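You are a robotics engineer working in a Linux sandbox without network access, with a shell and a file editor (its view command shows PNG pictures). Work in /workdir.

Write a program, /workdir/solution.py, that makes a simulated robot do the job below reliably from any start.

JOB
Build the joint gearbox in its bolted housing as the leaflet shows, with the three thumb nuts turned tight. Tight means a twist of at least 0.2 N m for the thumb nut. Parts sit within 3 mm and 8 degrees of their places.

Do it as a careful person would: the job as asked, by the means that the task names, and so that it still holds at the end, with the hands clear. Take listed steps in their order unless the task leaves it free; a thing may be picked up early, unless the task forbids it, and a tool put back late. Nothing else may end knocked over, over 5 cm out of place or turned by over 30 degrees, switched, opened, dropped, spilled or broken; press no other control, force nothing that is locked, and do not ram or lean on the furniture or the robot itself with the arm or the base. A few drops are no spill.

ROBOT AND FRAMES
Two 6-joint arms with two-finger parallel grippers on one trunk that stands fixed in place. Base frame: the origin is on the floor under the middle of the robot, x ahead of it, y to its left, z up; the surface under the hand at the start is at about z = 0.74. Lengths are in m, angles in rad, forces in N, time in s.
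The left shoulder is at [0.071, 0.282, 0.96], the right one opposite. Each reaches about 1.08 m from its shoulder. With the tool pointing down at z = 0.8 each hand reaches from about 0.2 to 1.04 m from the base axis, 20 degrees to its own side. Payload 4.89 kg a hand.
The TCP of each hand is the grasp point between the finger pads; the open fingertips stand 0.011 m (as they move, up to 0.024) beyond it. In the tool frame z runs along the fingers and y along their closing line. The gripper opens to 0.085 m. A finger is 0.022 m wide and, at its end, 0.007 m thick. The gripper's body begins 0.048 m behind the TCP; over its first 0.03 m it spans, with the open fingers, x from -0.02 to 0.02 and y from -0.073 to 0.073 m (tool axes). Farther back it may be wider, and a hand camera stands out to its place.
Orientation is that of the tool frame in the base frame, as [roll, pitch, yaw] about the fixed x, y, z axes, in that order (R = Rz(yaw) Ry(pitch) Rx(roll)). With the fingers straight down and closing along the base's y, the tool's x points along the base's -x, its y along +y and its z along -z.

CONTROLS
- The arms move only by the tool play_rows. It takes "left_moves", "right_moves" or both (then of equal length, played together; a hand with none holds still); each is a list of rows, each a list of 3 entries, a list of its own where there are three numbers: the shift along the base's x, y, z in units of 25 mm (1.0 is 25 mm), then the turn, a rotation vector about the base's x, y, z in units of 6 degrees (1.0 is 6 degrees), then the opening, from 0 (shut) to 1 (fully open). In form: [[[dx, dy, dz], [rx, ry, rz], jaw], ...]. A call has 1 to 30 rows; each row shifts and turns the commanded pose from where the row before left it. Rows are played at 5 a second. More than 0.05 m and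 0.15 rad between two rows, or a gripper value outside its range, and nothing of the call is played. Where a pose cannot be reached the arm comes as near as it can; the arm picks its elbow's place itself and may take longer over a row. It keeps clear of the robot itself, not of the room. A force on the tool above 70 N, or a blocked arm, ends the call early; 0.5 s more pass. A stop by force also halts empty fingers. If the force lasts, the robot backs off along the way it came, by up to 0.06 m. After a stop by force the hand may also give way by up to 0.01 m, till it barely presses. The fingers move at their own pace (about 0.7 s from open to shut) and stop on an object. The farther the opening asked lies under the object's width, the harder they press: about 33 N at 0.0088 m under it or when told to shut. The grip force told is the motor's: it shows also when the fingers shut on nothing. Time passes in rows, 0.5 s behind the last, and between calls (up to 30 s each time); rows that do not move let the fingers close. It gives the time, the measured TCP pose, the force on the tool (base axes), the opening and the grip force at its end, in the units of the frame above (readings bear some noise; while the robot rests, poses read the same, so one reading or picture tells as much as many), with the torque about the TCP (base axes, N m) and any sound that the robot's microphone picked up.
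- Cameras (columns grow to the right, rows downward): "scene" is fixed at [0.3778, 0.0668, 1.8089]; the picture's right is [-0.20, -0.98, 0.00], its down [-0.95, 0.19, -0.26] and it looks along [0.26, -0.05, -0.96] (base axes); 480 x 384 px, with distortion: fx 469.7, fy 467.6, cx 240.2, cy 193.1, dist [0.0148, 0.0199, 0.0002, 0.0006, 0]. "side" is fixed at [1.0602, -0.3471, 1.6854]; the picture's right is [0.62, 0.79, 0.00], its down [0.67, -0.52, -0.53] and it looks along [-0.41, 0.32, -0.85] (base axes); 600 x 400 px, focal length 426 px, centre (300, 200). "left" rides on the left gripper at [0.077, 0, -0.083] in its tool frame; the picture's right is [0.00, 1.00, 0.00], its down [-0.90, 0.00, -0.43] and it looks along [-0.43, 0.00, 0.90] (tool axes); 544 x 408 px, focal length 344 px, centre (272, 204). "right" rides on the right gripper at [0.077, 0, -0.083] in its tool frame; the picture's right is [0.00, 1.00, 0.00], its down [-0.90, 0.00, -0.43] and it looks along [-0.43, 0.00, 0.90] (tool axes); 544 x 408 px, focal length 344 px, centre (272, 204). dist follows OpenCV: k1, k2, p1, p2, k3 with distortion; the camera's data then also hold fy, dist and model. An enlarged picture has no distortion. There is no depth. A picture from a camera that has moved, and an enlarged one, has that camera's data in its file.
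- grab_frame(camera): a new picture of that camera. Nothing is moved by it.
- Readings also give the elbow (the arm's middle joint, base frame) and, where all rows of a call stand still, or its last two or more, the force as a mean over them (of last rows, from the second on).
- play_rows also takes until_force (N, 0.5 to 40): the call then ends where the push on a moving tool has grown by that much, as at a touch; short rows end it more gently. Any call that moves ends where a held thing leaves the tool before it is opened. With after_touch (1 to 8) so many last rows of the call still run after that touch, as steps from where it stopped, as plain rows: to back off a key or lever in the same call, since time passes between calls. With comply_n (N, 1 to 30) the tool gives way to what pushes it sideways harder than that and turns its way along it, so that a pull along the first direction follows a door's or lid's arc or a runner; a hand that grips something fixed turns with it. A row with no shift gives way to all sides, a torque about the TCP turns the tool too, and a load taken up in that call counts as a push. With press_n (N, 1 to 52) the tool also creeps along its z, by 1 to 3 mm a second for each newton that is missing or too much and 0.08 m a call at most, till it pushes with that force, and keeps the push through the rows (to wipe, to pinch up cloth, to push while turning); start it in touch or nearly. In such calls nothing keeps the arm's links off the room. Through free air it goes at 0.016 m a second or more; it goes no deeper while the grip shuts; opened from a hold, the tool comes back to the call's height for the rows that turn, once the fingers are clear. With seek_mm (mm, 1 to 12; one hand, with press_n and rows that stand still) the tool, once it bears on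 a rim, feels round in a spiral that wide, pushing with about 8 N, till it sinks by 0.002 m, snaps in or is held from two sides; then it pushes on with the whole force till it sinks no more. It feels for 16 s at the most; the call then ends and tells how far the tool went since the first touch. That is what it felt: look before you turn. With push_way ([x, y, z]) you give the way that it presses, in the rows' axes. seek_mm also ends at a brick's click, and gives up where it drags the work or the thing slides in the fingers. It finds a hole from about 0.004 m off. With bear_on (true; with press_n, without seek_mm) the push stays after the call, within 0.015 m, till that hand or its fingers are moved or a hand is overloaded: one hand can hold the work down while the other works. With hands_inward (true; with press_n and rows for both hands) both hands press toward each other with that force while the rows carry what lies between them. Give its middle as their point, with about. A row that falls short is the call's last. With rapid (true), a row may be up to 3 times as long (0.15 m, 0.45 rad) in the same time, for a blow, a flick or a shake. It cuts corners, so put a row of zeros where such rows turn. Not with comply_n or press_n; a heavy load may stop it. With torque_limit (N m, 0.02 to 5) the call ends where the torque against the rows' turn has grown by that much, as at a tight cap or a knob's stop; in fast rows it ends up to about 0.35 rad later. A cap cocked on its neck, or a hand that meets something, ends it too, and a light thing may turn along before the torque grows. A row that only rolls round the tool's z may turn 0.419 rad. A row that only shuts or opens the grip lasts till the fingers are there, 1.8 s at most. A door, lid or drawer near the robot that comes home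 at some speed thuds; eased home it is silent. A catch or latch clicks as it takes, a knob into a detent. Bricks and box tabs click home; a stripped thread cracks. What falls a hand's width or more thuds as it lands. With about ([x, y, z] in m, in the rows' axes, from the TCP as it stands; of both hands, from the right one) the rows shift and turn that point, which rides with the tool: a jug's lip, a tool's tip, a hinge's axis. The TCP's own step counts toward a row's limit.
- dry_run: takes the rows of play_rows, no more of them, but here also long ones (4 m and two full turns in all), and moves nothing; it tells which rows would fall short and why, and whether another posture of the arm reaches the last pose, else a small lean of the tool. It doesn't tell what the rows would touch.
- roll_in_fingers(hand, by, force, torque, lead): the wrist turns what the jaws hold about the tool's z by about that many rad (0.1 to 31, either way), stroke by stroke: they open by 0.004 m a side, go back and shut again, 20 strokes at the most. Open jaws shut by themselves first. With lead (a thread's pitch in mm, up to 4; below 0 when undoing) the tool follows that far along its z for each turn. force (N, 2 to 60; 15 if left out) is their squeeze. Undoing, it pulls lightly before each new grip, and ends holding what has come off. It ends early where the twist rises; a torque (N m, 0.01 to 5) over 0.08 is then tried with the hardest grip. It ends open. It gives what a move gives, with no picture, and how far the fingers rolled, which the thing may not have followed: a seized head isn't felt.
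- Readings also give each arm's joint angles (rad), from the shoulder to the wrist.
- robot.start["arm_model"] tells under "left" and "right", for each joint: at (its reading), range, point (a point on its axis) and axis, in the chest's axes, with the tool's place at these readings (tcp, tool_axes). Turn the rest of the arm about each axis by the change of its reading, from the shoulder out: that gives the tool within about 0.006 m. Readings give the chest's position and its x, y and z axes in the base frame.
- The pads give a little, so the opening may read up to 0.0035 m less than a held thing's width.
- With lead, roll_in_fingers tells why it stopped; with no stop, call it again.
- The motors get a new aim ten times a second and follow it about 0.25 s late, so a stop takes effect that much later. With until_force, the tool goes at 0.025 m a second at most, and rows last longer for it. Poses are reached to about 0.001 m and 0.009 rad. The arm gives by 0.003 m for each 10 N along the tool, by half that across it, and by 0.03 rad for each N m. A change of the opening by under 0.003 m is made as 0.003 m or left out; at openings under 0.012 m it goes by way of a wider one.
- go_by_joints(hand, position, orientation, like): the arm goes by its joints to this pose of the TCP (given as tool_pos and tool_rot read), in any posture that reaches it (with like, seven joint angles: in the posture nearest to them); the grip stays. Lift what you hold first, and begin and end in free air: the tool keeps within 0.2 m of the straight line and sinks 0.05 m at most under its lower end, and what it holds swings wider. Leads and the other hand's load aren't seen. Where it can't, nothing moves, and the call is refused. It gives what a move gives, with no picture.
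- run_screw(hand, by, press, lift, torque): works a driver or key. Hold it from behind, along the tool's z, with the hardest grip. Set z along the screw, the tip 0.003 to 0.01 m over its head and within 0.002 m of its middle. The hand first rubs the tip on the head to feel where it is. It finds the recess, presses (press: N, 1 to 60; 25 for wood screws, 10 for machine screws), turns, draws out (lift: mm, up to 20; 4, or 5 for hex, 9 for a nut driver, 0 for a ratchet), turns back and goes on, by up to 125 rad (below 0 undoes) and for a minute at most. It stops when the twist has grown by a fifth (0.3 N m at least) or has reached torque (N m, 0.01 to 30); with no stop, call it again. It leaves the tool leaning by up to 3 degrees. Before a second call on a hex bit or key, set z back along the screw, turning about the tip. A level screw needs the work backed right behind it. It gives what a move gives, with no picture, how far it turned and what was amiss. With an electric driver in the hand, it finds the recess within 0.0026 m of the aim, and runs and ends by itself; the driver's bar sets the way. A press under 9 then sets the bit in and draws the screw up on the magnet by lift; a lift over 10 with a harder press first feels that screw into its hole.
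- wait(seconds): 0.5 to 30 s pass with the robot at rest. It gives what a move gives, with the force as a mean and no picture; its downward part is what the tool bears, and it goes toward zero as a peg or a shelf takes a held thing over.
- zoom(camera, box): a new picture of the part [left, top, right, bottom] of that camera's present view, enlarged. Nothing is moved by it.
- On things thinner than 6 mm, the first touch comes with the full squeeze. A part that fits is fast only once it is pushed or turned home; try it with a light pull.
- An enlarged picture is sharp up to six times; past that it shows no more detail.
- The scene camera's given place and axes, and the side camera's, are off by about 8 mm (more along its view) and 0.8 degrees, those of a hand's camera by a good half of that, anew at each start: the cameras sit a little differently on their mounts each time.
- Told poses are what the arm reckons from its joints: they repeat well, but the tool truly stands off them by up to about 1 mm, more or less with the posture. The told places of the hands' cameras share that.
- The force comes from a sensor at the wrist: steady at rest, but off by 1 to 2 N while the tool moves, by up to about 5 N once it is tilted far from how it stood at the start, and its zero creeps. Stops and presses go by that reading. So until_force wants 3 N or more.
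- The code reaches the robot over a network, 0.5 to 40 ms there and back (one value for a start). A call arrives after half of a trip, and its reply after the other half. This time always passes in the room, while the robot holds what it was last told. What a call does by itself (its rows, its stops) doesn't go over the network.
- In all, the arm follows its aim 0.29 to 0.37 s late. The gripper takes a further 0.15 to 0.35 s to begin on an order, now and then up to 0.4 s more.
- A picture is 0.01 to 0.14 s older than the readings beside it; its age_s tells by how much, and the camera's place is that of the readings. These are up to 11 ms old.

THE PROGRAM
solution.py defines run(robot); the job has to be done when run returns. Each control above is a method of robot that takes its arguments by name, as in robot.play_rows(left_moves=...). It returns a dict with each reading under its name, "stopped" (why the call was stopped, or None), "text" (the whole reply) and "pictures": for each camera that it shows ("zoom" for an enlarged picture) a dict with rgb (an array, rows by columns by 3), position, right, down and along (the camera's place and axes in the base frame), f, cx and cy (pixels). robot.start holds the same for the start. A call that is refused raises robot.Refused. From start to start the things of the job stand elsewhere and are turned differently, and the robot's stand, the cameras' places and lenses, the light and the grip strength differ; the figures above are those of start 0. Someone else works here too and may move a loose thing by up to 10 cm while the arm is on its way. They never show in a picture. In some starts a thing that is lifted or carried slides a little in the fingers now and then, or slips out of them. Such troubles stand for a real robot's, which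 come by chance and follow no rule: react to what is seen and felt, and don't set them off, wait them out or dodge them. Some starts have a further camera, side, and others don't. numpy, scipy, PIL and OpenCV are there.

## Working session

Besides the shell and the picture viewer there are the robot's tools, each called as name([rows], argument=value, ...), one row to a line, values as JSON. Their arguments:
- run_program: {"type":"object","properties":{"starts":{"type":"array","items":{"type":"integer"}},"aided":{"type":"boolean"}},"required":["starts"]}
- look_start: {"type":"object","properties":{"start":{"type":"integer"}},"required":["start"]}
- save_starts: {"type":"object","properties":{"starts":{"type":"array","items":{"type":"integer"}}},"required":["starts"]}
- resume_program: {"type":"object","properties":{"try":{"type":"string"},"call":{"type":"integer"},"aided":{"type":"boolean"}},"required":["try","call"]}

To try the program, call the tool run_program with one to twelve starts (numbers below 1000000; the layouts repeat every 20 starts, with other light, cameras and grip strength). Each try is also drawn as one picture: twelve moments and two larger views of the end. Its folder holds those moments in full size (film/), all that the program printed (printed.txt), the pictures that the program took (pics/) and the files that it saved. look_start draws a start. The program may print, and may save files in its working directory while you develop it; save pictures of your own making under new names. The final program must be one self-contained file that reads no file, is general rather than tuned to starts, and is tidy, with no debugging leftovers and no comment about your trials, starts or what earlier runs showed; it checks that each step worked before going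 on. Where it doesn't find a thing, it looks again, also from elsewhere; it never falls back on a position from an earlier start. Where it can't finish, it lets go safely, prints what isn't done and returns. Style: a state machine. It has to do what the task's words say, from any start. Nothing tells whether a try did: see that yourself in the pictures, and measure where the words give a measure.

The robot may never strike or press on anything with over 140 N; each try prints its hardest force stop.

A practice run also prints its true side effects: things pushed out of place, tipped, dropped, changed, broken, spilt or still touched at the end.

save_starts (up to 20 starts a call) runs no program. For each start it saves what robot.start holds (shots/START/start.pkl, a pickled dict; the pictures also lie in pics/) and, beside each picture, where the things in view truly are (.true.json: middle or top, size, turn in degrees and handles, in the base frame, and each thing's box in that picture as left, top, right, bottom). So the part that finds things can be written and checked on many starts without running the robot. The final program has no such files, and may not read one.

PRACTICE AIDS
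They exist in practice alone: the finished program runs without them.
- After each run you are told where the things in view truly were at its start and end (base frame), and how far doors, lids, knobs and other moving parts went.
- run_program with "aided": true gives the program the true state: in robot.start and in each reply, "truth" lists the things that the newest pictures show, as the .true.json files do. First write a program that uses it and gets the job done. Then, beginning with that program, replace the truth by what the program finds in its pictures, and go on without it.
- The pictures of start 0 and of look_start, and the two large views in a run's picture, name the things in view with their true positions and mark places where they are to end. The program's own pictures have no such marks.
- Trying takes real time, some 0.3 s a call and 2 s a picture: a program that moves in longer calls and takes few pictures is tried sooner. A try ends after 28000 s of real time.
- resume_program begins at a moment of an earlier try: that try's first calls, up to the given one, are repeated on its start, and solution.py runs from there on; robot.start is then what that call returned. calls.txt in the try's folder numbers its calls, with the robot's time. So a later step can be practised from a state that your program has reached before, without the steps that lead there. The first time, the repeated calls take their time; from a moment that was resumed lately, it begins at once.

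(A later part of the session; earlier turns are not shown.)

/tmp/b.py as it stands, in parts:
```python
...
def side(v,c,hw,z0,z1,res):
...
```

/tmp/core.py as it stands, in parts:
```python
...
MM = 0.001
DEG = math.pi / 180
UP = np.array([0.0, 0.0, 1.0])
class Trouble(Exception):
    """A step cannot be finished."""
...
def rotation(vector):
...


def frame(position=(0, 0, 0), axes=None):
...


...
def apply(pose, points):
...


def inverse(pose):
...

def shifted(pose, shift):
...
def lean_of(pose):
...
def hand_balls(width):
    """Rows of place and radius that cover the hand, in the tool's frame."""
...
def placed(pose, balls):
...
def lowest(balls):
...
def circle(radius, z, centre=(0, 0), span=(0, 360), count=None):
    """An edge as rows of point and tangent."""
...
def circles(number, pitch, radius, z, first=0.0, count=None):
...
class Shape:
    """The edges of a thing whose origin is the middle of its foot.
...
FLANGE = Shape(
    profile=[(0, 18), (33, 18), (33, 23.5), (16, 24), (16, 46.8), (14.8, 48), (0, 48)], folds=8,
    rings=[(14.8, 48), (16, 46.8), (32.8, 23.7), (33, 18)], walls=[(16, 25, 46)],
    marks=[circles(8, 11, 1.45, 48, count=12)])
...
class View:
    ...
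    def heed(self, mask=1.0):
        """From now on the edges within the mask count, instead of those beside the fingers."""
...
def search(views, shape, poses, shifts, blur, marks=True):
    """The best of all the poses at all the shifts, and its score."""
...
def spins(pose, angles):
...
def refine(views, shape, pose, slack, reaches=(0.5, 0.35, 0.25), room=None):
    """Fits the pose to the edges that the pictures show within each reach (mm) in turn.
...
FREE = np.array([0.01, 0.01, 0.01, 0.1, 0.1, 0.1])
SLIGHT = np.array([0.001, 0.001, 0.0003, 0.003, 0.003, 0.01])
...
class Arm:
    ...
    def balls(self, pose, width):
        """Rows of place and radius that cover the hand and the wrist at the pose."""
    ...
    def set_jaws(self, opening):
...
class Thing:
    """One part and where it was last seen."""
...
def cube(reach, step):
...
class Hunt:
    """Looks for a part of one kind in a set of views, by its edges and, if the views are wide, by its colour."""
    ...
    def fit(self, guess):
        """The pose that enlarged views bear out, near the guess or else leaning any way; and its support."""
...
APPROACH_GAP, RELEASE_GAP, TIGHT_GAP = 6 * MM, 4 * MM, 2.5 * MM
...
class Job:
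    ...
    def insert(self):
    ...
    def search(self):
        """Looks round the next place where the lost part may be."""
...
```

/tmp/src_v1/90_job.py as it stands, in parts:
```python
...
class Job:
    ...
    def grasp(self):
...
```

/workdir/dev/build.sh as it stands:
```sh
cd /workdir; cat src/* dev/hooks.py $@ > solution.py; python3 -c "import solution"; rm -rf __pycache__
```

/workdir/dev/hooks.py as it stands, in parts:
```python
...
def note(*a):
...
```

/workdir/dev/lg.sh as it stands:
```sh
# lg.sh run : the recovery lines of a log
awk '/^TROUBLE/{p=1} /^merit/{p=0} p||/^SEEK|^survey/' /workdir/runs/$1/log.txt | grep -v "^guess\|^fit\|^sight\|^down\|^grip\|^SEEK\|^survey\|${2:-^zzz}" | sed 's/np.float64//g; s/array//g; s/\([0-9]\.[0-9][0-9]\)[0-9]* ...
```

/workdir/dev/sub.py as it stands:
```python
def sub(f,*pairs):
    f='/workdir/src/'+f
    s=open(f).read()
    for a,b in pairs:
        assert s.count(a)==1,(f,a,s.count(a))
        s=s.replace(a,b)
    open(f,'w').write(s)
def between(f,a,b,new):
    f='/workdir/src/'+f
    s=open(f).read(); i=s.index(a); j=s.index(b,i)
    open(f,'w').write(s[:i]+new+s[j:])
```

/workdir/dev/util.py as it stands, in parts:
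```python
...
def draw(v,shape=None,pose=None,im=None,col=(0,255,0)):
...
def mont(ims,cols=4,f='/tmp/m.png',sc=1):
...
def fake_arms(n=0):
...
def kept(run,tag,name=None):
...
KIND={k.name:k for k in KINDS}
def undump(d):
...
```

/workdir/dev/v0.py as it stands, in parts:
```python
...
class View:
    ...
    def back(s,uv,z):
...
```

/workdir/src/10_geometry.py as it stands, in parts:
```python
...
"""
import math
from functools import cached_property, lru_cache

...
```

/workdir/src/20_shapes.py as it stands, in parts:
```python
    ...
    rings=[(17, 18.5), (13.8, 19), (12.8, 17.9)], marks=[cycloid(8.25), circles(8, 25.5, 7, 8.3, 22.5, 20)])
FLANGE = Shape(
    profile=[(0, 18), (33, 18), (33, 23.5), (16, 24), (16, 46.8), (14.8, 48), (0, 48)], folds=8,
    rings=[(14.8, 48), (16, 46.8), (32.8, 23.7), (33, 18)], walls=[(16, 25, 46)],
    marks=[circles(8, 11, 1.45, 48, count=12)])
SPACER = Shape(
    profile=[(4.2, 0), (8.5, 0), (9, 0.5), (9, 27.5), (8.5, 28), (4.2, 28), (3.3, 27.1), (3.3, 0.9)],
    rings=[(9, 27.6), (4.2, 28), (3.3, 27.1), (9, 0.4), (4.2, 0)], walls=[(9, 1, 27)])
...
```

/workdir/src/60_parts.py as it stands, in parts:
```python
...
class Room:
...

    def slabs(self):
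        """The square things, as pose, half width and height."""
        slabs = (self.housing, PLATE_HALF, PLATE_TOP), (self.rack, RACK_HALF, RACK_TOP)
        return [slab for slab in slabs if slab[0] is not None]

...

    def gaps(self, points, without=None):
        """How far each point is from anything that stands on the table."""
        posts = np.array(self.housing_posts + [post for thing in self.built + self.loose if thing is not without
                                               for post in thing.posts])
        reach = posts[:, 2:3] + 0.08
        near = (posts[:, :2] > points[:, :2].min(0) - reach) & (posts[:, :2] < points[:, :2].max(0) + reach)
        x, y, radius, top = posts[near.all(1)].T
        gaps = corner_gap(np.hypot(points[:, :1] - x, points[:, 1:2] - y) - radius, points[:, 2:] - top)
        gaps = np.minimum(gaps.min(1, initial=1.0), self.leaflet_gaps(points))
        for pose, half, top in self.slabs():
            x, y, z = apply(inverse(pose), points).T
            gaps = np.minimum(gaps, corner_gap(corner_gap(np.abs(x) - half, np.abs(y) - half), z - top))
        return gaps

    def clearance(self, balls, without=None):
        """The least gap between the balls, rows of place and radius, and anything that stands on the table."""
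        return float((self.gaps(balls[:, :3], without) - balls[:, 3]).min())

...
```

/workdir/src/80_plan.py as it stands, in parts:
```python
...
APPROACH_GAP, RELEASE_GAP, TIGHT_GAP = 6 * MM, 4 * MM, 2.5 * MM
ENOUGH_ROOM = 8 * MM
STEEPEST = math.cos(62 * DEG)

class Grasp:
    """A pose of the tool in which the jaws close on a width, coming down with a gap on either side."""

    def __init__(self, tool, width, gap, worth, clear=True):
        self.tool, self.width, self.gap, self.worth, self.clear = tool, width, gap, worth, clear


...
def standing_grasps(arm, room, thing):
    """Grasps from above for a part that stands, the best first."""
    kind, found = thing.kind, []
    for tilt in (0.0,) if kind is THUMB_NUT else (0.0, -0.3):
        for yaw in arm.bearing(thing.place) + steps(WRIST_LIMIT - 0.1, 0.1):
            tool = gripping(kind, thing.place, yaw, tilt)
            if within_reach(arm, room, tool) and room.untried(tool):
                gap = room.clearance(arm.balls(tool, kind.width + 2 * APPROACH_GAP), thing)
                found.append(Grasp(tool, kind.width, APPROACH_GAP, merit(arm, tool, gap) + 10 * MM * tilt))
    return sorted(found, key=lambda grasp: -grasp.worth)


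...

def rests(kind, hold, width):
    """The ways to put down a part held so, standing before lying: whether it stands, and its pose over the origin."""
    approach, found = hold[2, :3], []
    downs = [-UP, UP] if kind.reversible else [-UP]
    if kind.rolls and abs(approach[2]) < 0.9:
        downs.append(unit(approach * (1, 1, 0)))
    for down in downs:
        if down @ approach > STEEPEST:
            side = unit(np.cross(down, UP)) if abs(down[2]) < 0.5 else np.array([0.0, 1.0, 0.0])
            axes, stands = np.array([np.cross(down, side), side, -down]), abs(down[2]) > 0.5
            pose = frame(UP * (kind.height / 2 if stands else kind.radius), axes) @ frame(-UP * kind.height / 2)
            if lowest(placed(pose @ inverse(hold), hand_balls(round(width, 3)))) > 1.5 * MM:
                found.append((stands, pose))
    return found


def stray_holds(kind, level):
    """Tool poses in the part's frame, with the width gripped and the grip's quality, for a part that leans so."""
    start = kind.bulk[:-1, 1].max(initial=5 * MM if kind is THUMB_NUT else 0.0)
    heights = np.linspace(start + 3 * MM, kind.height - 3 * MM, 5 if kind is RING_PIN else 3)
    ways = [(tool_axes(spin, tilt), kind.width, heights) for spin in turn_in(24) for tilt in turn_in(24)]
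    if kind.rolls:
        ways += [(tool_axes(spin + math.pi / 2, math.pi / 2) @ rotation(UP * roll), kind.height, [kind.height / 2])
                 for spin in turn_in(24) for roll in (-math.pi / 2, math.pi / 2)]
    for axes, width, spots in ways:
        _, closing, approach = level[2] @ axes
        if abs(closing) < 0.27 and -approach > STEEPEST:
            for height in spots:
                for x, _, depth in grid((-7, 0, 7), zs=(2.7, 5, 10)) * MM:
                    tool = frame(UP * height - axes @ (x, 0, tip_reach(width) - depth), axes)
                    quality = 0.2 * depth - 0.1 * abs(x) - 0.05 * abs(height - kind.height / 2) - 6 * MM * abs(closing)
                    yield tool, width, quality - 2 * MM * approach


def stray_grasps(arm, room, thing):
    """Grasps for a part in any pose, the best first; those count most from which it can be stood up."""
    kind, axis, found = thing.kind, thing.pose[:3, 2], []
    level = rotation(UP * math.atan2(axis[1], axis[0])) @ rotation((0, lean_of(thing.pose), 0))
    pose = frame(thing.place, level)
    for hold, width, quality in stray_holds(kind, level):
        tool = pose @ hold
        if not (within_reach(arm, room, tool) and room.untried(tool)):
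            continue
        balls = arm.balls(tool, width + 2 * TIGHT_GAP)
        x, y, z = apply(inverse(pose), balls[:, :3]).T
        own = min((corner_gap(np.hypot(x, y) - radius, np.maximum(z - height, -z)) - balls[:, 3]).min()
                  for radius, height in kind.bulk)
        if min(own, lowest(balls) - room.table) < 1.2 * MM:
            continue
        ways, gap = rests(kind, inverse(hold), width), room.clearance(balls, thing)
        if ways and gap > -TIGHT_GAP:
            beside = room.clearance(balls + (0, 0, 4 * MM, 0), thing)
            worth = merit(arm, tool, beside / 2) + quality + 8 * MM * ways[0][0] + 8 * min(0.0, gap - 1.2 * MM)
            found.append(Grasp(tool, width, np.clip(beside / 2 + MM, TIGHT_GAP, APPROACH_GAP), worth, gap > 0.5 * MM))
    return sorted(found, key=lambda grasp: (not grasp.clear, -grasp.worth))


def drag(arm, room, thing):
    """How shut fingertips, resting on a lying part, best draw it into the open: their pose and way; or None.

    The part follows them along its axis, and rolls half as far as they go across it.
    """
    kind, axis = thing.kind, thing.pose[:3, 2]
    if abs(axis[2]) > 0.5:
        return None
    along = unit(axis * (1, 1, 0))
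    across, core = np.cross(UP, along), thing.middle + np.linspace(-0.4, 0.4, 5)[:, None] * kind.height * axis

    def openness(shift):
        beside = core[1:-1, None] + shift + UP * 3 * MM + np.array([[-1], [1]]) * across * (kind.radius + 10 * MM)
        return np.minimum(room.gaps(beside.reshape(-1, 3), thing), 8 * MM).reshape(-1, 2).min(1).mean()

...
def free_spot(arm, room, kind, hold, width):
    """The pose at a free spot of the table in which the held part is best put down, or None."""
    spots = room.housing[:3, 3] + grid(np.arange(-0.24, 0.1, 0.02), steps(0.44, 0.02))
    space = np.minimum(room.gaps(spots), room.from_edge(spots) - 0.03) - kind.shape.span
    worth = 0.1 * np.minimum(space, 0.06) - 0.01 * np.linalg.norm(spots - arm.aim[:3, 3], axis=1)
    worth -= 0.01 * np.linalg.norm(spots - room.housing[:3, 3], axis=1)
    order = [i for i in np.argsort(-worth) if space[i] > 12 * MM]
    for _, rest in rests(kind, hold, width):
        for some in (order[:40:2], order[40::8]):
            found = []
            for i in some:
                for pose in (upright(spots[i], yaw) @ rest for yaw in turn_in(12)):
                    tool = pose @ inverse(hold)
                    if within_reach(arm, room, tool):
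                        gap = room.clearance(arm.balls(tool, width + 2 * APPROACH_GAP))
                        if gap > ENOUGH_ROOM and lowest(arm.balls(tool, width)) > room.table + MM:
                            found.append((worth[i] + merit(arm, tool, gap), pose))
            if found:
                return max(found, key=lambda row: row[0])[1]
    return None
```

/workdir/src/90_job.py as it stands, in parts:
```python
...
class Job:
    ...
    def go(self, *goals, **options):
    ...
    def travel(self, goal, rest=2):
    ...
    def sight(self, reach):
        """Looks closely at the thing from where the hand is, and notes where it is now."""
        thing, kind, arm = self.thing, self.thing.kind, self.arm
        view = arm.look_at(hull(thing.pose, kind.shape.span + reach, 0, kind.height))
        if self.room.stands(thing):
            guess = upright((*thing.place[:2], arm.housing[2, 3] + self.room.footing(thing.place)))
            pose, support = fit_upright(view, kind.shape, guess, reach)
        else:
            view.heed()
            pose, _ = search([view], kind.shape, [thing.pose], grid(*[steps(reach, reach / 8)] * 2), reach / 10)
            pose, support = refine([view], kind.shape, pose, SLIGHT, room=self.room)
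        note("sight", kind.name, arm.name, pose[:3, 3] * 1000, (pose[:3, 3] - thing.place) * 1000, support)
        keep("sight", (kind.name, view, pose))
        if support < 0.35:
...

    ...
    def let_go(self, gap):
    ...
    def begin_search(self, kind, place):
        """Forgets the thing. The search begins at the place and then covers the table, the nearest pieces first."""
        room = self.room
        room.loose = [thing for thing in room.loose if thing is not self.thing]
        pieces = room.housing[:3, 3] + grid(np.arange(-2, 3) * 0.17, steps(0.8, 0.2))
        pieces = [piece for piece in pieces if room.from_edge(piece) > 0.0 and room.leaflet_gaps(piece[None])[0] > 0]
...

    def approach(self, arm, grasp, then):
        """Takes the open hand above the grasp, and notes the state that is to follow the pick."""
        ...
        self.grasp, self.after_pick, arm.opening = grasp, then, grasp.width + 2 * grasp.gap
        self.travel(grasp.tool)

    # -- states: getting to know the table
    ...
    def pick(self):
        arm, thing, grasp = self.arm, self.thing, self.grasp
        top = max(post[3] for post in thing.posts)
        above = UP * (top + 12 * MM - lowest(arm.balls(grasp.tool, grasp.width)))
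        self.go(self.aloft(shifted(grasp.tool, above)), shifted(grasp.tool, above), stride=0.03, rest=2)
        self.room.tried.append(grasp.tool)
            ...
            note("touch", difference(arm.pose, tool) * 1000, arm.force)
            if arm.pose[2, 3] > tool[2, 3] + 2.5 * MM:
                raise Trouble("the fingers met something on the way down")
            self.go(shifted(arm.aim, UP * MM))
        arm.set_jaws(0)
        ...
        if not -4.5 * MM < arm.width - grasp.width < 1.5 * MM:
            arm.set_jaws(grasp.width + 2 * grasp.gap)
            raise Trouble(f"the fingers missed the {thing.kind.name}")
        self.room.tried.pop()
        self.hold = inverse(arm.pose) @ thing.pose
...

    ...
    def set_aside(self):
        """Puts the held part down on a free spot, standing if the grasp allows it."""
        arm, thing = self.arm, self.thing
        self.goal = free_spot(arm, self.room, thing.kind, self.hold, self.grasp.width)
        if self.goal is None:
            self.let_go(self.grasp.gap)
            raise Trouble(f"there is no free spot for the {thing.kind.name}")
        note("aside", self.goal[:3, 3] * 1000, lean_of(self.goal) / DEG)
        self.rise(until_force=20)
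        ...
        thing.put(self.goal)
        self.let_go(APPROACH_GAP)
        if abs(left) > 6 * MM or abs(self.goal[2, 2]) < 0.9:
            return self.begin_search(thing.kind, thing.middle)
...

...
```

View /tmp/m.png

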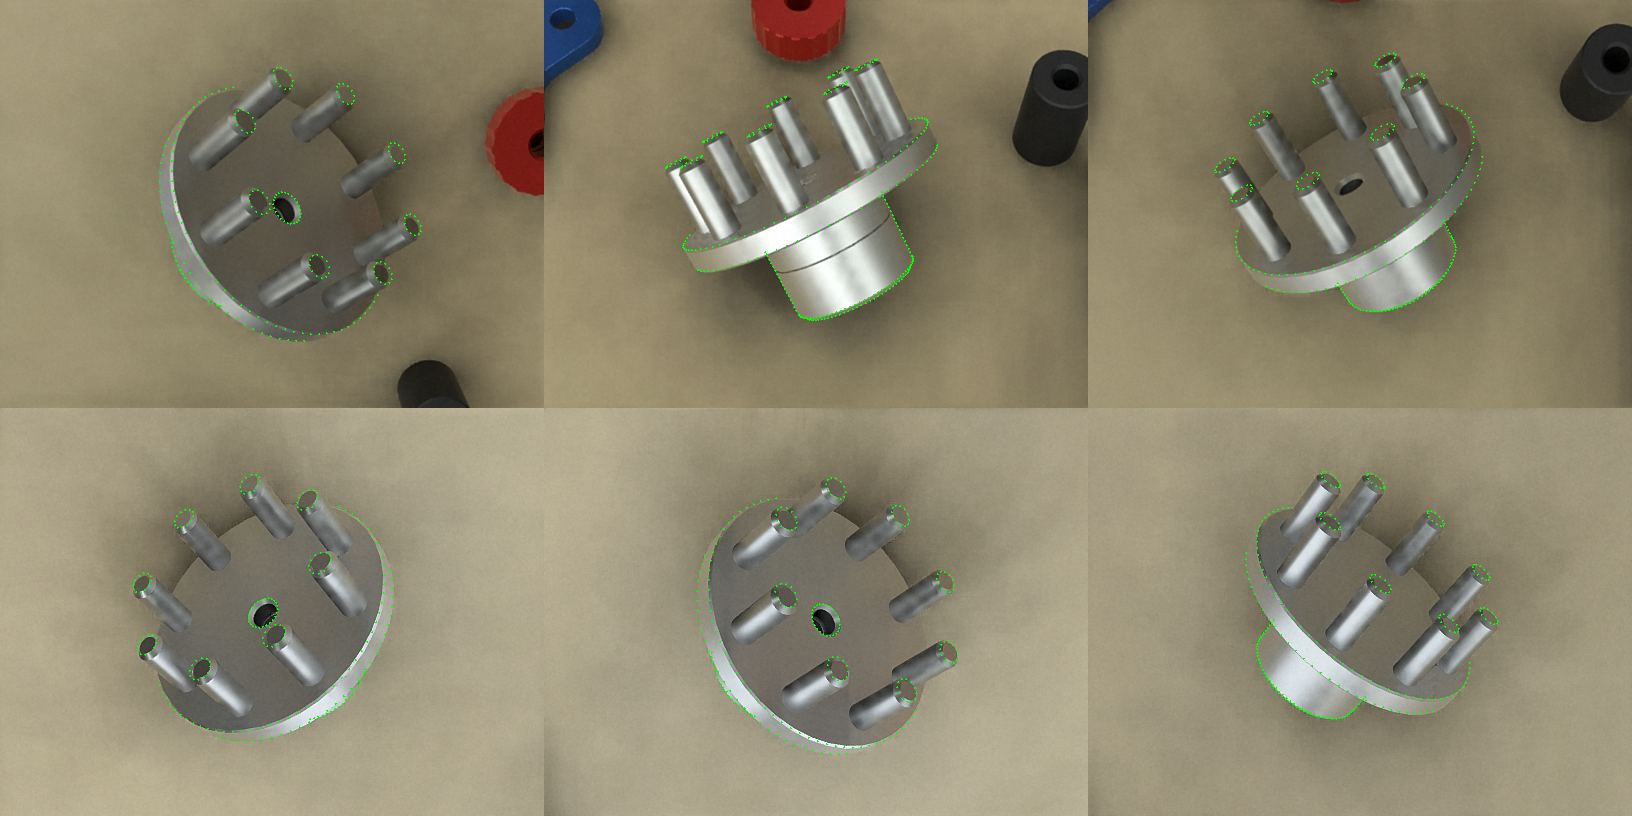

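```bash
cd /workdir && cat > /tmp/a.py <<'E'
import sys; sys.path.insert(0,'/workdir/dev')
from util import *
prof=[(0, 18), (22,18),(22,0),(29,0),(29,18),(32.5, 18), (32.5, 23.5), (16, 24), (16, 46.8), (14.8, 48), (0, 48)]
def mk(rings): return Shape(profile=prof, folds=8, rings=rings, walls=[(16, 25, 46)], marks=[circles(8, 11, 1.45, 48, count=12),circles(8,25.5,2.4,0,22.5,12)])
for run,i in (('022_start31',3),('022_start31',5),('022_start32',-1)):
    L=[e for e in kept(run,'close') if e[0]=='output flange']
    e=L[i]; room=undump(e[3]); V=e[1]
    pose,s=Hunt(V,room,KIND[e[0]],False).fit(e[2])
    if s<.5: continue
    for v in V: v.heed()
    sh=mk([(14.8, 48), (16, 46.8),(3.3,18.9)])
    pose,sc=search(V,sh,spins(pose,np.arange(0,45,.5)*DEG),cube(.5*MM,.25*MM),.2*MM)
    pose,_=refine(V,sh,pose,FREE,(.7,.5,.3),room)
    for zs in (np.arange(17,20,.2),np.arange(22,25,.2)):
      best=[]
      for r in np.arange(31.6,33.6,.2):
        for z in zs:
          s1=Shape(profile=prof,marks=[circle(r,z,count=120)])
          best.append((round(search(V,s1,[pose],np.zeros((1,3)),.1*MM)[1],2),round(float(r),1),round(float(z),1)))
      print(sorted(best)[::-1][:6])
    for rings in ([(32.8,23.7),(33,18)],[(32.5,23.7),(32.5,18)],[(32.6,23.6),(32.6,18.3)]):
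        sh=mk([(14.8, 48), (16, 46.8),(3.3,18.9)]+rings); p,_=refine(V,sh,pose,FREE,(1,.7,.5),room)
        print(rings,[round(refine([v],sh,p,SLIGHT,room=room)[1],2) for v in V])
E
OMP_NUM_THREADS=1 python3 /tmp/a.py; cat dev/chk_fits.py
```

```text
[(2.81, 32.4, 18.6), (2.76, 32.4, 18.4), (2.71, 32.6, 18.6), (2.66, 32.4, 18.2), (2.64, 32.6, 18.4), (2.64, 32.4, 18.0)]
[(2.73, 33.0, 23.6), (2.67, 32.8, 23.6), (2.66, 33.0, 23.4), (2.66, 32.8, 23.8), (2.54, 33.2, 23.4), (2.48, 32.6, 23.8)]
[(32.8, 23.7), (33, 18)] [0.69, 0.66, 0.68, 0.64, 0.71]
[(32.5, 23.7), (32.5, 18)] [0.64, 0.72, 0.73, 0.59, 0.73]
[(32.6, 23.6), (32.6, 18.3)] [0.56, 0.73, 0.64, 0.45, 0.63]
[(3.06, 32.4, 18.4), (2.96, 32.4, 18.6), (2.96, 32.4, 18.2), (2.78, 32.6, 18.4), (2.77, 32.6, 18.6), (2.77, 32.2, 18.4)]
[(2.85, 33.0, 23.6), (2.77, 32.8, 23.8), (2.71, 33.2, 23.4), (2.65, 33.0, 23.8), (2.62, 33.0, 23.4), (2.6, 32.8, 23.6)]
[(32.8, 23.7), (33, 18)] [0.71, 0.62, 0.68, 0.65, 0.69]
[(32.5, 23.7), (32.5, 18)] [0.73, 0.63, 0.73, 0.7, 0.63]
[(32.6, 23.6), (32.6, 18.3)] [0.64, 0.52, 0.64, 0.72, 0.53]
[(3.12, 32.4, 18.6), (3.04, 32.4, 18.8), (2.99, 32.4, 18.4), (2.97, 32.6, 18.8), (2.96, 32.6, 18.6), (2.94, 32.8, 18.6)]
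[(2.93, 33.0, 23.6), (2.93, 32.8, 23.8), (2.81, 32.8, 23.6), (2.75, 32.6, 24.0), (2.73, 33.0, 23.4), (2.72, 33.2, 23.4)]
[(32.8, 23.7), (33, 18)] [0.72, 0.7, 0.73, 0.72, 0.71]
[(32.5, 23.7), (32.5, 18)] [0.68, 0.73, 0.79, 0.71, 0.77]
[(32.6, 23.6), (32.6, 18.3)] [0.58, 0.59, 0.69, 0.66, 0.66]
# chk_fits.py RUN... : replays sight / held / seated fits
import sys; sys.path.insert(0,'/workdir/dev')
from util import *
from multiprocessing import Pool
def job(run):
    rng=np.random.default_rng(0); out=[]; S=[];H=[];T=[]
    for name,v,p in kept(run,'sight'):
        if lean_of(p)>0.01: continue
        k=KIND[name]; g=upright(p[:3,3]+np.r_[rng.uniform(-3,3,2)*MM,0])
        q,s=fit_upright(v,k.shape,g,4*MM); d=difference(q,p)
        e=abs(wrap(d[5],2*np.pi/k.shape.folds))/DEG if k.shape.folds else 0
        S.append((np.linalg.norm(d[:2])*1000,e,s))
        if S[-1][0]>.25 or e>1 or s<.5: out.append(f'  sight {name} {np.round(S[-1],2)}')
    for name,v,h in kept(run,'held'):
        sl,s=slide_in_fingers(v,None,KIND[name],h); H.append((sl*1000,s))
        if abs(sl)>1.5*MM or s<.5: out.append(f'  held {name} {np.round(H[-1],2)}')
    for name,v,g in kept(run,'seated'):
        h,s=height_over(v,None,KIND[name],g); T.append((h*1000,s))
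        if abs(h)>1.5*MM or s<.6: out.append(f'  seated {name} {np.round(T[-1],2)}')
    f=lambda a:(np.min(a,0),np.max(a,0)) if a else None
    return f'{run} {f(S)} {f(H)} {f(T)}\n'.replace('array','')+'\n'.join(out)
for o in Pool(2).imap(job,sys.argv[1:]): print(o)
```

```bash
cd /workdir && cp -r src /tmp/src_bak_1 && OMP_NUM_THREADS=1 python3 dev/chk_fits.py 022_start33 022_start34 2>&1 | tail -12; cat > /tmp/e.py <<'E'
import sys; sys.path.insert(0,'/workdir/dev')
from sub import *
between('20_shapes.py','FLANGE = Shape(','SPACER = Shape(','''FLANGE = Shape(
    profile=[(0, 18.3), (22, 18.3), (22, 0), (29, 0), (29, 18.3), (32.4, 18.3), (33, 18.9), (33, 23.5), (16, 24),
             (16, 46.8), (14.8, 48), (0, 48)], folds=8,
    rings=[(14.8, 48), (16, 46.8), (32.8, 23.7), (32.6, 18.4), (3.3, 18.9)], walls=[(16, 25, 46)],
    marks=[circles(8, 11, 1.45, 48, count=12), circles(8, 25.5, 2.4, 0, 22.5, 12)])
''')
between('80_plan.py','def rests(','def stray_holds(','''def rests(kind, hold, width, spare):
    """The ways to put down a part held so, with the fingers spare above the table; standing before lying.

    Each tells whether the part ends standing, and gives its pose over the origin. One that doesn't roll may be let go
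    a little tipped, as it then rocks back onto its foot.
    """
    approach, found = hold[2, :3], []
    leans = (0, math.pi) if kind.reversible else (0,)
    if abs(approach[2]) < 0.9:
        leans += (math.pi / 2 if kind.rolls else TIPPED,)
    for lean in leans:
        pose = frame(axes=rotation((0, lean, 0)) @ rotation(-UP * math.atan2(approach[1], approach[0])))
        pose = shifted(pose, -np.r_[apply(pose, UP * kind.height / 2)[:2], apply(pose, kind.skin)[:, 2].min()])
        tool = pose @ inverse(hold)
        if -tool[2, 2] > STEEPEST and lowest(placed(tool, hand_balls(round(width, 3)))) > spare:
            found.append((lean != math.pi / 2, pose))
    return found


''')
sub('80_plan.py',('STEEPEST = math.cos(62 * DEG)','STEEPEST, TIPPED = math.cos(62 * DEG), 30 * DEG'),
 ('rests(kind, inverse(hold), width), room','rests(kind, inverse(hold), width, 1.5 * MM), room'),
 ('in rests(kind, hold, width):','in rests(kind, hold, width, -MM):'),
 ('lowest(arm.balls(tool, width)) > room.table + MM:','lowest(arm.balls(tool, width)) > room.table - MM:'))
E
python3 /tmp/e.py; OMP_NUM_THREADS=1 python3 dev/chk_fits.py 022_start33 022_start34 2>&1 | tail -12
cat > /tmp/a.py <<'E'
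import sys; sys.path.insert(0,'/workdir/dev')
from util import *
arms=fake_arms(11)
for run,i in (('022_start31',3),('022_start31',5),('022_start32',-1)):
    L=[e for e in kept(run,'close') if e[0]=='output flange']
    e=L[i]; room=undump(e[3]); V=e[1]; k=KIND[e[0]]
    t=time.time(); pose,s=Hunt(V,room,k,False).fit(e[2]); print(s,time.time()-t,lean_of(pose)/DEG)
    th=Thing(k,pose); room.loose.append(th)
    for a in arms:
        a.housing=room.housing
        t=time.time(); G=stray_grasps(a,room,th); print(a.name,len(G),time.time()-t)
        for g in G[:2]:
            hold=inverse(g.tool)@pose; a.aim=g.tool
            f=free_spot(a,room,k,hold,g.width)
            print('  ',g.clear,g.worth*1000,g.gap,g.tool[:3,2],apply(inverse(pose),g.tool[:3,3])*1000,None if f is None else (f[:3,3],lean_of(f)/DEG))
E
OMP_NUM_THREADS=1 python3 /tmp/a.py
```

```text
022_start33 (([0.  , 0.  , 0.08]), ([2.09, 0.16, 0.98])) (([-0.54,  0.67]), ([0.56, 0.98])) (([-1.11,  0.66]), ([1.18, 0.92]))
  sight thumb nut [2.09 0.   0.08]
022_start34 (([0.  , 0.  , 0.79]), ([0.01, 0.73, 0.97])) (([-0.25,  0.46]), ([0.56, 0.95])) (([-1.1 ,  0.62]), ([0.74, 0.96]))
  held spacer [0.31 0.46]
022_start33 (([0.  , 0.  , 0.08]), ([2.09, 0.16, 0.98])) (([-0.54,  0.67]), ([0.56, 0.98])) (([-1.11,  0.66]), ([1.18, 0.92]))
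  sight thumb nut [2.09 0.   0.08]
022_start34 (([0.  , 0.  , 0.79]), ([0.03, 0.73, 0.97])) (([-0.25,  0.46]), ([0.56, 0.95])) (([-1.1 ,  0.62]), ([0.74, 0.96]))
  held spacer [0.31 0.46]
0.71875 4.965084552764893 126.09165817149592
left 38 0.9937760829925537
   True 17.659939751252743 0.006 [-0.49 -0.33 -0.81] [-13.36   0.58  43.  ] (array([ 0.6 , -0.19,  0.76]), 30.000000000000004)
   True 17.2072142374749 0.006 [-0.49 -0.33 -0.81] [-13.36   0.58  38.  ] (array([ 0.62, -0.17,  0.76]), 30.000000000000018)
right 25 0.6784770488739014
   True 18.159588604442675 0.006 [-0.49 -0.33 -0.81] [-13.36   0.58  43.  ] (array([ 0.6 , -0.19,  0.76]), 30.000000000000004)
   True 17.708341618266413 0.006 [-0.49 -0.33 -0.81] [-13.36   0.58  38.  ] (array([ 0.62, -0.17,  0.76]), 30.000000000000018)
0.70703125 4.510473728179932 126.01692383452202
left 44 0.991572380065918
   True 17.662824532295346 0.006 [-0.49 -0.32 -0.81] [-13.36   0.54  43.  ] (array([ 0.6 , -0.19,  0.76]), 30.000000000000004)
   True 17.210098878704674 0.006 [-0.49 -0.32 -0.81] [-13.36   0.54  38.  ] (array([ 0.62, -0.17,  0.76]), 30.000000000000018)
right 27 0.7528736591339111
   True 18.162345976313716 0.006 [-0.49 -0.32 -0.81] [-13.36   0.54  43.  ] (array([ 0.6 , -0.19,  0.76]), 30.000000000000004)
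   True 17.71110740513979 0.006 [-0.49 -0.32 -0.81] [-13.36   0.54  38.  ] (array([ 0.62, -0.17,  0.76]), 30.000000000000018)
0.7345971563981043 4.983129024505615 126.1331295395431
left 30 1.0562753677368164
   True 18.001014881657316 0.006 [-0.42  0.41 -0.81] [-12.93   3.4   43.  ] (array([0.59, 0.37, 0.76]), 29.99999999999999)
   True 17.548836659992745 0.006 [-0.42  0.41 -0.81] [-12.93   3.4   38.  ] (array([0.59, 0.37, 0.76]), 29.99999999999999)
right 28 1.1040711402893066
   True 17.572683121623456 0.006 [-0.42  0.41 -0.81] [-12.93   3.4   43.  ] (array([0.59, 0.36, 0.76]), 29.99999999999999)
   True 17.120194201528417 0.006 [-0.42  0.41 -0.81] [-12.93   3.4   38.  ] (array([0.59, 0.36, 0.76]), 29.99999999999999)
```

```bash
cd /workdir && cat > /tmp/e.py <<'E'
import sys; sys.path.insert(0,'/workdir/dev')
from sub import *
sub('90_job.py',('''        """Puts the held part down on a free spot, standing if the grasp allows it."""
        arm, thing = self.arm, self.thing
        self.goal = free_spot(arm, self.room, thing.kind, self.hold, self.grasp.width)
        if self.goal is None:
            self.let_go(self.grasp.gap)
            raise Trouble(f"there is no free spot for the {thing.kind.name}")
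''','''        """Puts the held part down on a free spot, standing if the grasp allows it; with no such spot, back."""
        arm, thing = self.arm, self.thing
        spot = free_spot(arm, self.room, thing.kind, self.hold, self.grasp.width)
        self.goal = thing.pose if spot is None else spot
        if spot is None:
            self.room.tried.append(self.grasp.tool)
'''),('''        self.let_go(APPROACH_GAP)
        if abs(left) > 6 * MM or''','''        self.let_go(self.grasp.gap if spot is None else APPROACH_GAP)
        if spot is None or abs(left) > 6 * MM or'''))
E
python3 /tmp/e.py; python3 - <<'E'
import sys; sys.path.insert(0,'/workdir/dev')
from util import *
for run in('022_start31','022_start32'):
    print([(i,e[0],round(e[1]['time'],1)) for i,e in enumerate(kept(run,'check'))])
E
grep -n " 469\.\| 468\.\| 470\." runs/022_start31/calls.txt | cut -c1-150; grep -n " 652\.\| 653\." runs/022_start32/calls.txt | cut -c1-150
```

```text
[(0, 'cam', 359.5), (1, 'output flange', 469.3), (2, 'output flange', 838.5), (3, 'thumb nut', 921.3), (4, 'output flange', 953.8), (5, 'thumb nut', 1062.1), (6, 'output flange', 1094.4), (7, 'output flange', 1215.5), (8, 'output flange', 1456.8)]
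[(0, 'ring pin', 244.6), (1, 'ring pin', 373.8), (2, 'ring pin', 446.6), (3, 'output flange', 652.9)]
319:319 469.3 s play_rows
320:320 469.3 s grab_frame
406:406 652.9 s play_rows
407:407 652.9 s grab_frame
```

```bash
cd /workdir && python3 dev/resume.py 022_start31 check 1 > /tmp/res.py && sh dev/build.sh /tmp/res.py && wc solution.py
```

```text
  1992  12224 103072 solution.pytime 469.3
```

resume_program(try="022_start31", call=320)

```text
start 31: the program ran to its end; ended at 2642 s after 732 calls; force stops 0; side effects: none; picture: runs/023_start31/film.png
truly, at the start (base frame, m): ring pin middle [0.454, 0.339, 0.76], turned 124.0 degrees; ring pin middle [0.419, 0.282, 0.76], turned 94.0 degrees; ring pin middle [0.538, 0.107, 0.76], turned 30.0 degrees; ring pin middle [0.7, 0.231, 0.76], turned 38.0 degrees; ring pin middle [0.677, -0.021, 0.76], turned -139.0 degrees; ring pin middle [0.651, 0.191, 0.76], turned 165.0 degrees; ring pin middle [0.454, 0.285, 0.76], turned -46.0 degrees; ring pin middle [0.323, 0.223, 0.76], turned 58.0 degrees; ring pin middle [0.428, -0.061, 0.76], turned -152.0 degrees; cam middle [0.552, 0.35, 0.75], turned 156.0 degrees; lobed disc middle [0.43, 0.118, 0.749], turned 93.0 degrees; output flange middle [0.503, -0.471, 0.764], turned 33.0 degrees; gearbox cover middle [0.574, -0.17, 0.749], turned 82.0 degrees; spacer middle [0.532, -0.38, 0.754], turned -143.0 degrees; spacer middle [0.388, 0.02, 0.754], turned -129.0 degrees; spacer middle [0.452, -0.104, 0.754], turned 62.0 degrees
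truly, at the end (base frame, m): ring pin middle [0.534, 0.045, 0.78], turned 134.0 degrees; ring pin middle [0.566, 0.045, 0.78], turned 74.0 degrees; ring pin middle [0.55, -0.048, 0.78], turned 57.0 degrees; ring pin middle [0.581, -0.037, 0.78], turned 68.0 degrees; ring pin middle [0.503, -0.008, 0.78], turned 171.0 degrees; ring pin middle [0.597, -0.008, 0.78], turned 135.0 degrees; ring pin middle [0.592, 0.024, 0.78], turned -65.0 degrees; ring pin middle [0.508, 0.024, 0.78], turned 42.0 degrees; ring pin middle [0.519, -0.037, 0.78], turned -142.0 degrees; cam middle [0.55, -0.003, 0.782], turned -90.0 degrees; lobed disc middle [0.55, -0.002, 0.781], turned 45.0 degrees; output flange middle [0.51, -0.186, 0.766], turned 174.0 degrees; gearbox cover middle [0.446, -0.331, 0.749], turned 67.0 degrees; spacer middle [0.532, -0.38, 0.754], turned -143.0 degrees; spacer middle [0.388, 0.02, 0.754], turned -129.0 degrees; spacer middle [0.452, -0.104, 0.754], turned 62.0 degrees
Trouble in pick: the output flange is not where it was
Trouble in pick: the output flange is not where it was
Trouble in pick: the output flange is not where it was
Trouble in pick: the output flange is not where it was
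Trouble in pick: the output flange is not where it was
Trouble in pick: the output flange is not where it was
Trouble in pick: the output flange is not where it was
Trouble in pick: the fingers met something on the way down
Trouble in pick: the output flange is not where it was
Trouble in pick: the output flange is not where it was
Trouble in pick: the output flange is not where it was
Trouble in pick: the output flange is not where it was
Trouble in pick: the output flange is not where it was
Trouble in pick: the output flange is not where it was
Trouble in pick: the fingers met something on the way down
Trouble in pick: the output flange is not where it was
Trouble in pick: the output flange is not where it was
Trouble in pick: the output flange is not where it was
Trouble in pick: the fingers met something on the way down
Trouble in pick: the output flange is not where it was
Trouble in pick: the output flange is not where it was
Trouble in pick: the output flange is not where it was
The output flange lies where the fingers cannot get at it.
Not fitted: 1 x output flange, 3 x spacer, 1 x gearbox cover, 3 x thumb nut
```

```bash
cd /workdir && grep -n "^sight\|^touch\|^examine\|^fetch\|^make" runs/023_start31/log.txt | sed 's/np.float64//g; s/array//g; s/\([0-9]\.[0-9][0-9]\)[0-9]*/\1/g; s/  */ /g' | head -40 | cut -c1-130; cat > /tmp/a.py <<'E'
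import sys; sys.path.insert(0,'/workdir/dev')
from util import *
L=[e for e in kept('023_start31','sight') if e[0]=='output flange']
mont([draw(e[1],FLANGE,e[2]) for e in L[:12]],4,sc=.7)
E
python3 /tmp/a.py
```

```text
8:examine [ 464.73 -144.76 793.13] 90.11 0.13
16:examine [ 470.08 -136.04 789.96] 96.64 0.12
40:examine [ 464.92 -144.3 793.25] 89.4 0.14
54:examine [ 488.64 -168.43 767.91] 126.14 0.68
55:fetch [('right', True, (14.63), (0.03), (0.00), ([-0.49, -0.32, -0.81]))]
56:sight output flange right [ 472.47 -179.11 782.07] [0. 0. 0.] 0.0
63:examine [ 488.78 -168.33 767.91] 126.16 0.67
64:fetch [('right', True, (13.57), (0.03), (0.00), ([-0.65, -0.43, -0.63]))]
65:sight output flange right [ 472.61 -179. 782.07] [0. 0. 0.] 0.0
72:examine [ 488.76 -168.38 767.89] 126.02 0.68
73:fetch [('right', True, (13.53), (0.03), (0.00), ([-0.33, -0.53, -0.78]))]
74:sight output flange right [ 472.55 -179.07 782. ] [0. 0. 0.] 0.0
81:examine [ 488.88 -168.46 767.88] 125.97 0.69
82:fetch [('right', True, (12.71), (0.03), (0.00), ([-0.62, -0.1 , -0.78]))]
83:sight output flange right [ 472.66 -179.14 781.98] [0. 0. 0.] 0.0
90:examine [ 488.89 -168.49 767.89] 126.02 0.69
91:fetch [('right', True, (11.81), (0.03), (0.00), ([-0.77, -0.21, -0.6 ]))]
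92:sight output flange right [ 472.34 -178.88 782. ] [-0.36 0.33 0. ] 0.0
99:examine [ 488.65 -168.28 767.88] 125.97 0.66
100:fetch [('right', True, (11.81), (0.03), (0.00), ([-0.33, -0.53, -0.78]))]
101:sight output flange right [ 472.95 -179. 781.97] [0.5 0. 0. ] 0.0
108:examine [ 488.82 -168.38 767.89] 126.01 0.67
109:fetch [('right', True, (10.95), (0.03), (0.00), ([-0.65, -0.43, -0.63]))]
110:sight output flange right [ 472.64 -179.1 782. ] [0. 0. 0.] 0.0
117:examine [ 488.83 -168.31 767.88] 125.98 0.69
118:fetch [('left', True, (13.62), (0.03), (0.00), ([-0.49, -0.32, -0.81]))]
119:sight output flange left [ 473.48 -178.76 781.96] [ 0.87 0.23 -0.02] 0.86
120:touch [ 0.3 -0.21 36.18 -2.54 -2.9 -1.41] [0.5 1.5 5.4]
136:examine [ 503.12 -185.2 767.67] 125.93 0.7
137:fetch [('right', True, (12.75), (0.03), (0.00), ([ 0.04, -0.62, -0.78]))]
138:sight output flange right [ 496.2 -202.86 781.75] [0. 0.5 0. ] 0.0
153:examine [ 503.43 -184.97 767.06] 133.54 0.22
157:examine [ 521.93 -199.04 798.72] 55.88 0.16
168:examine [ 503.15 -185.31 767.71] 126.15 0.65
169:fetch [('right', True, (11.09), (0.03), (0.00), ([-0.21, -0.55, -0.81]))]
170:sight output flange right [ 496.75 -203.42 781.86] [0.5 0. 0. ] 0.0
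184:examine [ 503.1 -185.13 767.69] 126.09 0.67
185:fetch [('right', False, (-8.56), (0.03), (0.00), ([-0.44, -0.44, -0.78])), ('left', False, (-9.05), (0.03), (0.00), ([-0.44, -
186:make room gearbox cover [ 575.82 -157.72 740.84]
187:fetch [('right', True, (18.83), (0.05), (0.00), ([ 0., 0., -1.]))]
```

View /tmp/m.png

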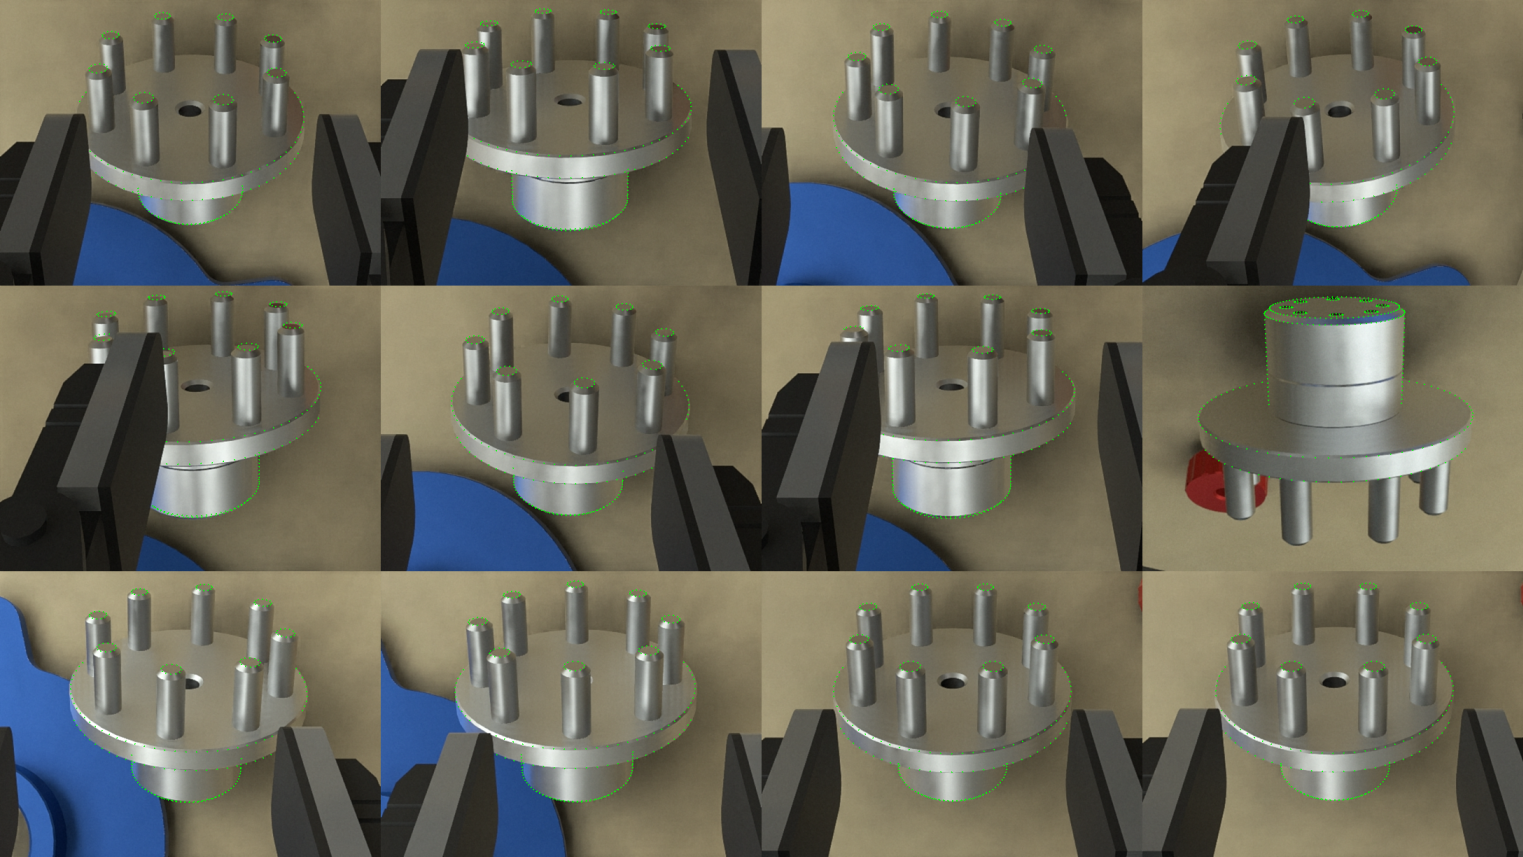

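```bash
cd /workdir && grep -n "without\|, thing)" src/* | grep -v "def \|standing_grasps(\|stray_grasps(\|drag(" | cut -c1-170
```

```text
src/60_parts.py:127:        posts = np.array(self.housing_posts + [post for thing in self.built + self.loose if thing is not without
src/60_parts.py:141:        return float((self.gaps(balls[:, :3], without) - balls[:, 3]).min())
src/80_plan.py:41:                gap = room.clearance(arm.balls(tool, kind.width + 2 * APPROACH_GAP), thing)
src/80_plan.py:53:                gap = room.clearance(arm.balls(tool, kind.width + 2 * RELEASE_GAP), thing)
src/80_plan.py:134:        ways, gap = rests(kind, inverse(hold), width, 1.5 * MM), room.clearance(balls, thing)
src/80_plan.py:136:            beside = room.clearance(balls + (0, 0, 4 * MM, 0), thing)
src/80_plan.py:155:        return np.minimum(room.gaps(beside.reshape(-1, 3), thing), 8 * MM).reshape(-1, 2).min(1).mean()
src/80_plan.py:158:    snug = min(room.clearance(part, thing), 0.0) - MM
src/80_plan.py:163:                and all(room.clearance(part + np.r_[shift * t, 0], thing) > snug for t in np.linspace(0, 1, 16))):
src/80_plan.py:175:                        gap = min(room.clearance(balls + np.r_[way * t, 0], thing) for t in np.linspace(0, 1, 7))
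src/90_job.py:250:        offers = [(grasp.worth - 4 * MM * apart(thing.place, arm.base) - (arm is not self.arm) * 0.8 * MM, arm, thing)
```

```bash
cd /workdir && cat > /tmp/e.py <<'E'
import sys; sys.path.insert(0,'/workdir/dev')
from sub import *
sub('10_geometry.py',('import math\n','import copy\nimport math\n'))
sub('60_parts.py',('''    def slabs(self):''','''    def without(self, thing):
        room = copy.copy(self)
        room.loose = [other for other in self.loose if other is not thing]
        return room

    def slabs(self):'''),
('def gaps(self, points, without=None):','def gaps(self, points):'),
('''[post for thing in self.built + self.loose if thing is not without
                                               for post in thing.posts])''','''[post for thing in self.built + self.loose for post in thing.posts])'''),
('def clearance(self, balls, without=None):','def clearance(self, balls):'),
('self.gaps(balls[:, :3], without)','self.gaps(balls[:, :3])'))
sub('80_plan.py',
('''    """A pose of the tool in which the jaws close on a width, coming down with a gap on either side."""

    def __init__(self, tool, width, gap, worth, clear=True):
        self.tool, self.width, self.gap, self.worth, self.clear = tool, width, gap, worth, clear
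''','''    """A pose of the tool in which the jaws close on a width, after coming from a side with a gap to spare."""

    def __init__(self, tool, width, gap, worth, side=UP, clear=True):
        self.tool, self.width, self.gap, self.worth, self.side, self.clear = tool, width, gap, worth, side, clear
'''),
('''    kind, found = thing.kind, []
    for tilt in''','''    kind, room, found = thing.kind, room.without(thing), []
    for tilt in'''),
('kind.width + 2 * APPROACH_GAP), thing)','kind.width + 2 * APPROACH_GAP))'),
('''    kind, found = thing.kind, []
    for seat in''','''    kind, room, found = thing.kind, room.without(thing), []
    for seat in'''),
('kind.width + 2 * RELEASE_GAP), thing)','kind.width + 2 * RELEASE_GAP))'),
('''    """Grasps for a part in any pose, the best first; those count most from which it can be stood up."""
    kind, axis, found = thing.kind, thing.pose[:3, 2], []''','''    """Grasps for a part in any pose, the best first; those count most from which it can be stood up.

    The hand comes straight down on a part that rolls, and along its fingers to one whose rim may overhang the hub.
    """
    kind, axis, room, found = thing.kind, thing.pose[:3, 2], room.without(thing), []'''),
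('''        ways, gap = rests(kind, inverse(hold), width, 1.5 * MM), room.clearance(balls, thing)
''','''        side = UP if kind.rolls else -tool[:3, 2]
        if not kind.rolls:
            balls = np.vstack([balls + np.r_[side * far, 0] for far in (0, 0.02, 0.04, 0.06)])
        ways, gap = rests(kind, inverse(hold), width, 1.5 * MM), room.clearance(balls)
'''),
('(0, 0, 4 * MM, 0), thing)','(0, 0, 4 * MM, 0))'),
('''            found.append(Grasp(tool, width, np.clip(beside / 2 + MM, TIGHT_GAP, APPROACH_GAP), worth, gap > 0.5 * MM))''',
'''            spare = np.clip(beside / 2 + MM, TIGHT_GAP, APPROACH_GAP)
            found.append(Grasp(tool, width, spare, worth, side, gap > 0.5 * MM))'''),
('''    kind, axis = thing.kind, thing.pose[:3, 2]
    if abs''','''    kind, axis, room = thing.kind, thing.pose[:3, 2], room.without(thing)
    if abs'''),
('room.gaps(beside.reshape(-1, 3), thing)','room.gaps(beside.reshape(-1, 3))'),
('room.clearance(part, thing)','room.clearance(part)'),
('np.r_[shift * t, 0], thing)','np.r_[shift * t, 0])'),
('np.r_[way * t, 0], thing)','np.r_[way * t, 0])'))
sub('90_job.py',
('SLIGHT, room=self.room)\n        note("sight"','SLIGHT, room=self.room.without(thing))\n        note("sight"'),
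('''        room = self.room
        room.loose = [thing for thing in room.loose if thing is not self.thing]
''','''        room = self.room = self.room.without(self.thing)
'''),
('''        above = UP * (top + 12 * MM - lowest(arm.balls(grasp.tool, grasp.width)))
''','''        above = grasp.side / grasp.side[2] * (top + 12 * MM - lowest(arm.balls(grasp.tool, grasp.width)))
'''),
('''            if arm.pose[2, 3] > tool[2, 3] + 2.5 * MM:
                raise''','''            if arm.pose[2, 3] > tool[2, 3] + 2.5 * MM:
                self.go(shifted(tool, above), stride=0.02)
                raise'''),
('''            arm.set_jaws(grasp.width + 2 * grasp.gap)
            raise''','''            arm.set_jaws(grasp.width + 2 * grasp.gap)
            self.go(shifted(tool, above), stride=0.02)
            raise'''),
('''        self.travel(grasp.tool)
''','''        self.travel(shifted(grasp.tool, self.lead_in()))
'''),
('''        top = max(post[3] for post in thing.posts)
        above = grasp.side / grasp.side[2] * (top + 12 * MM - lowest(arm.balls(grasp.tool, grasp.width)))
''','''        above = self.lead_in()
'''),
('''    def approach(self, arm, grasp, then):''','''    def lead_in(self):
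        """The shift from the grasp to where the fingers are just above the thing."""
        grasp, top = self.grasp, max(post[3] for post in self.thing.posts)
        return grasp.side / grasp.side[2] * (top + 12 * MM - lowest(self.arm.balls(grasp.tool, grasp.width)))

    def approach(self, arm, grasp, then):'''))
E
python3 /tmp/e.py; grep -n "gaps(\|clearance(" dev/*.py | cut -c1-140; sed -i 's/^from util import \*/from util import */' /tmp/a.py; sh dev/build.sh /tmp/res.py
```

```text
(no output)
```

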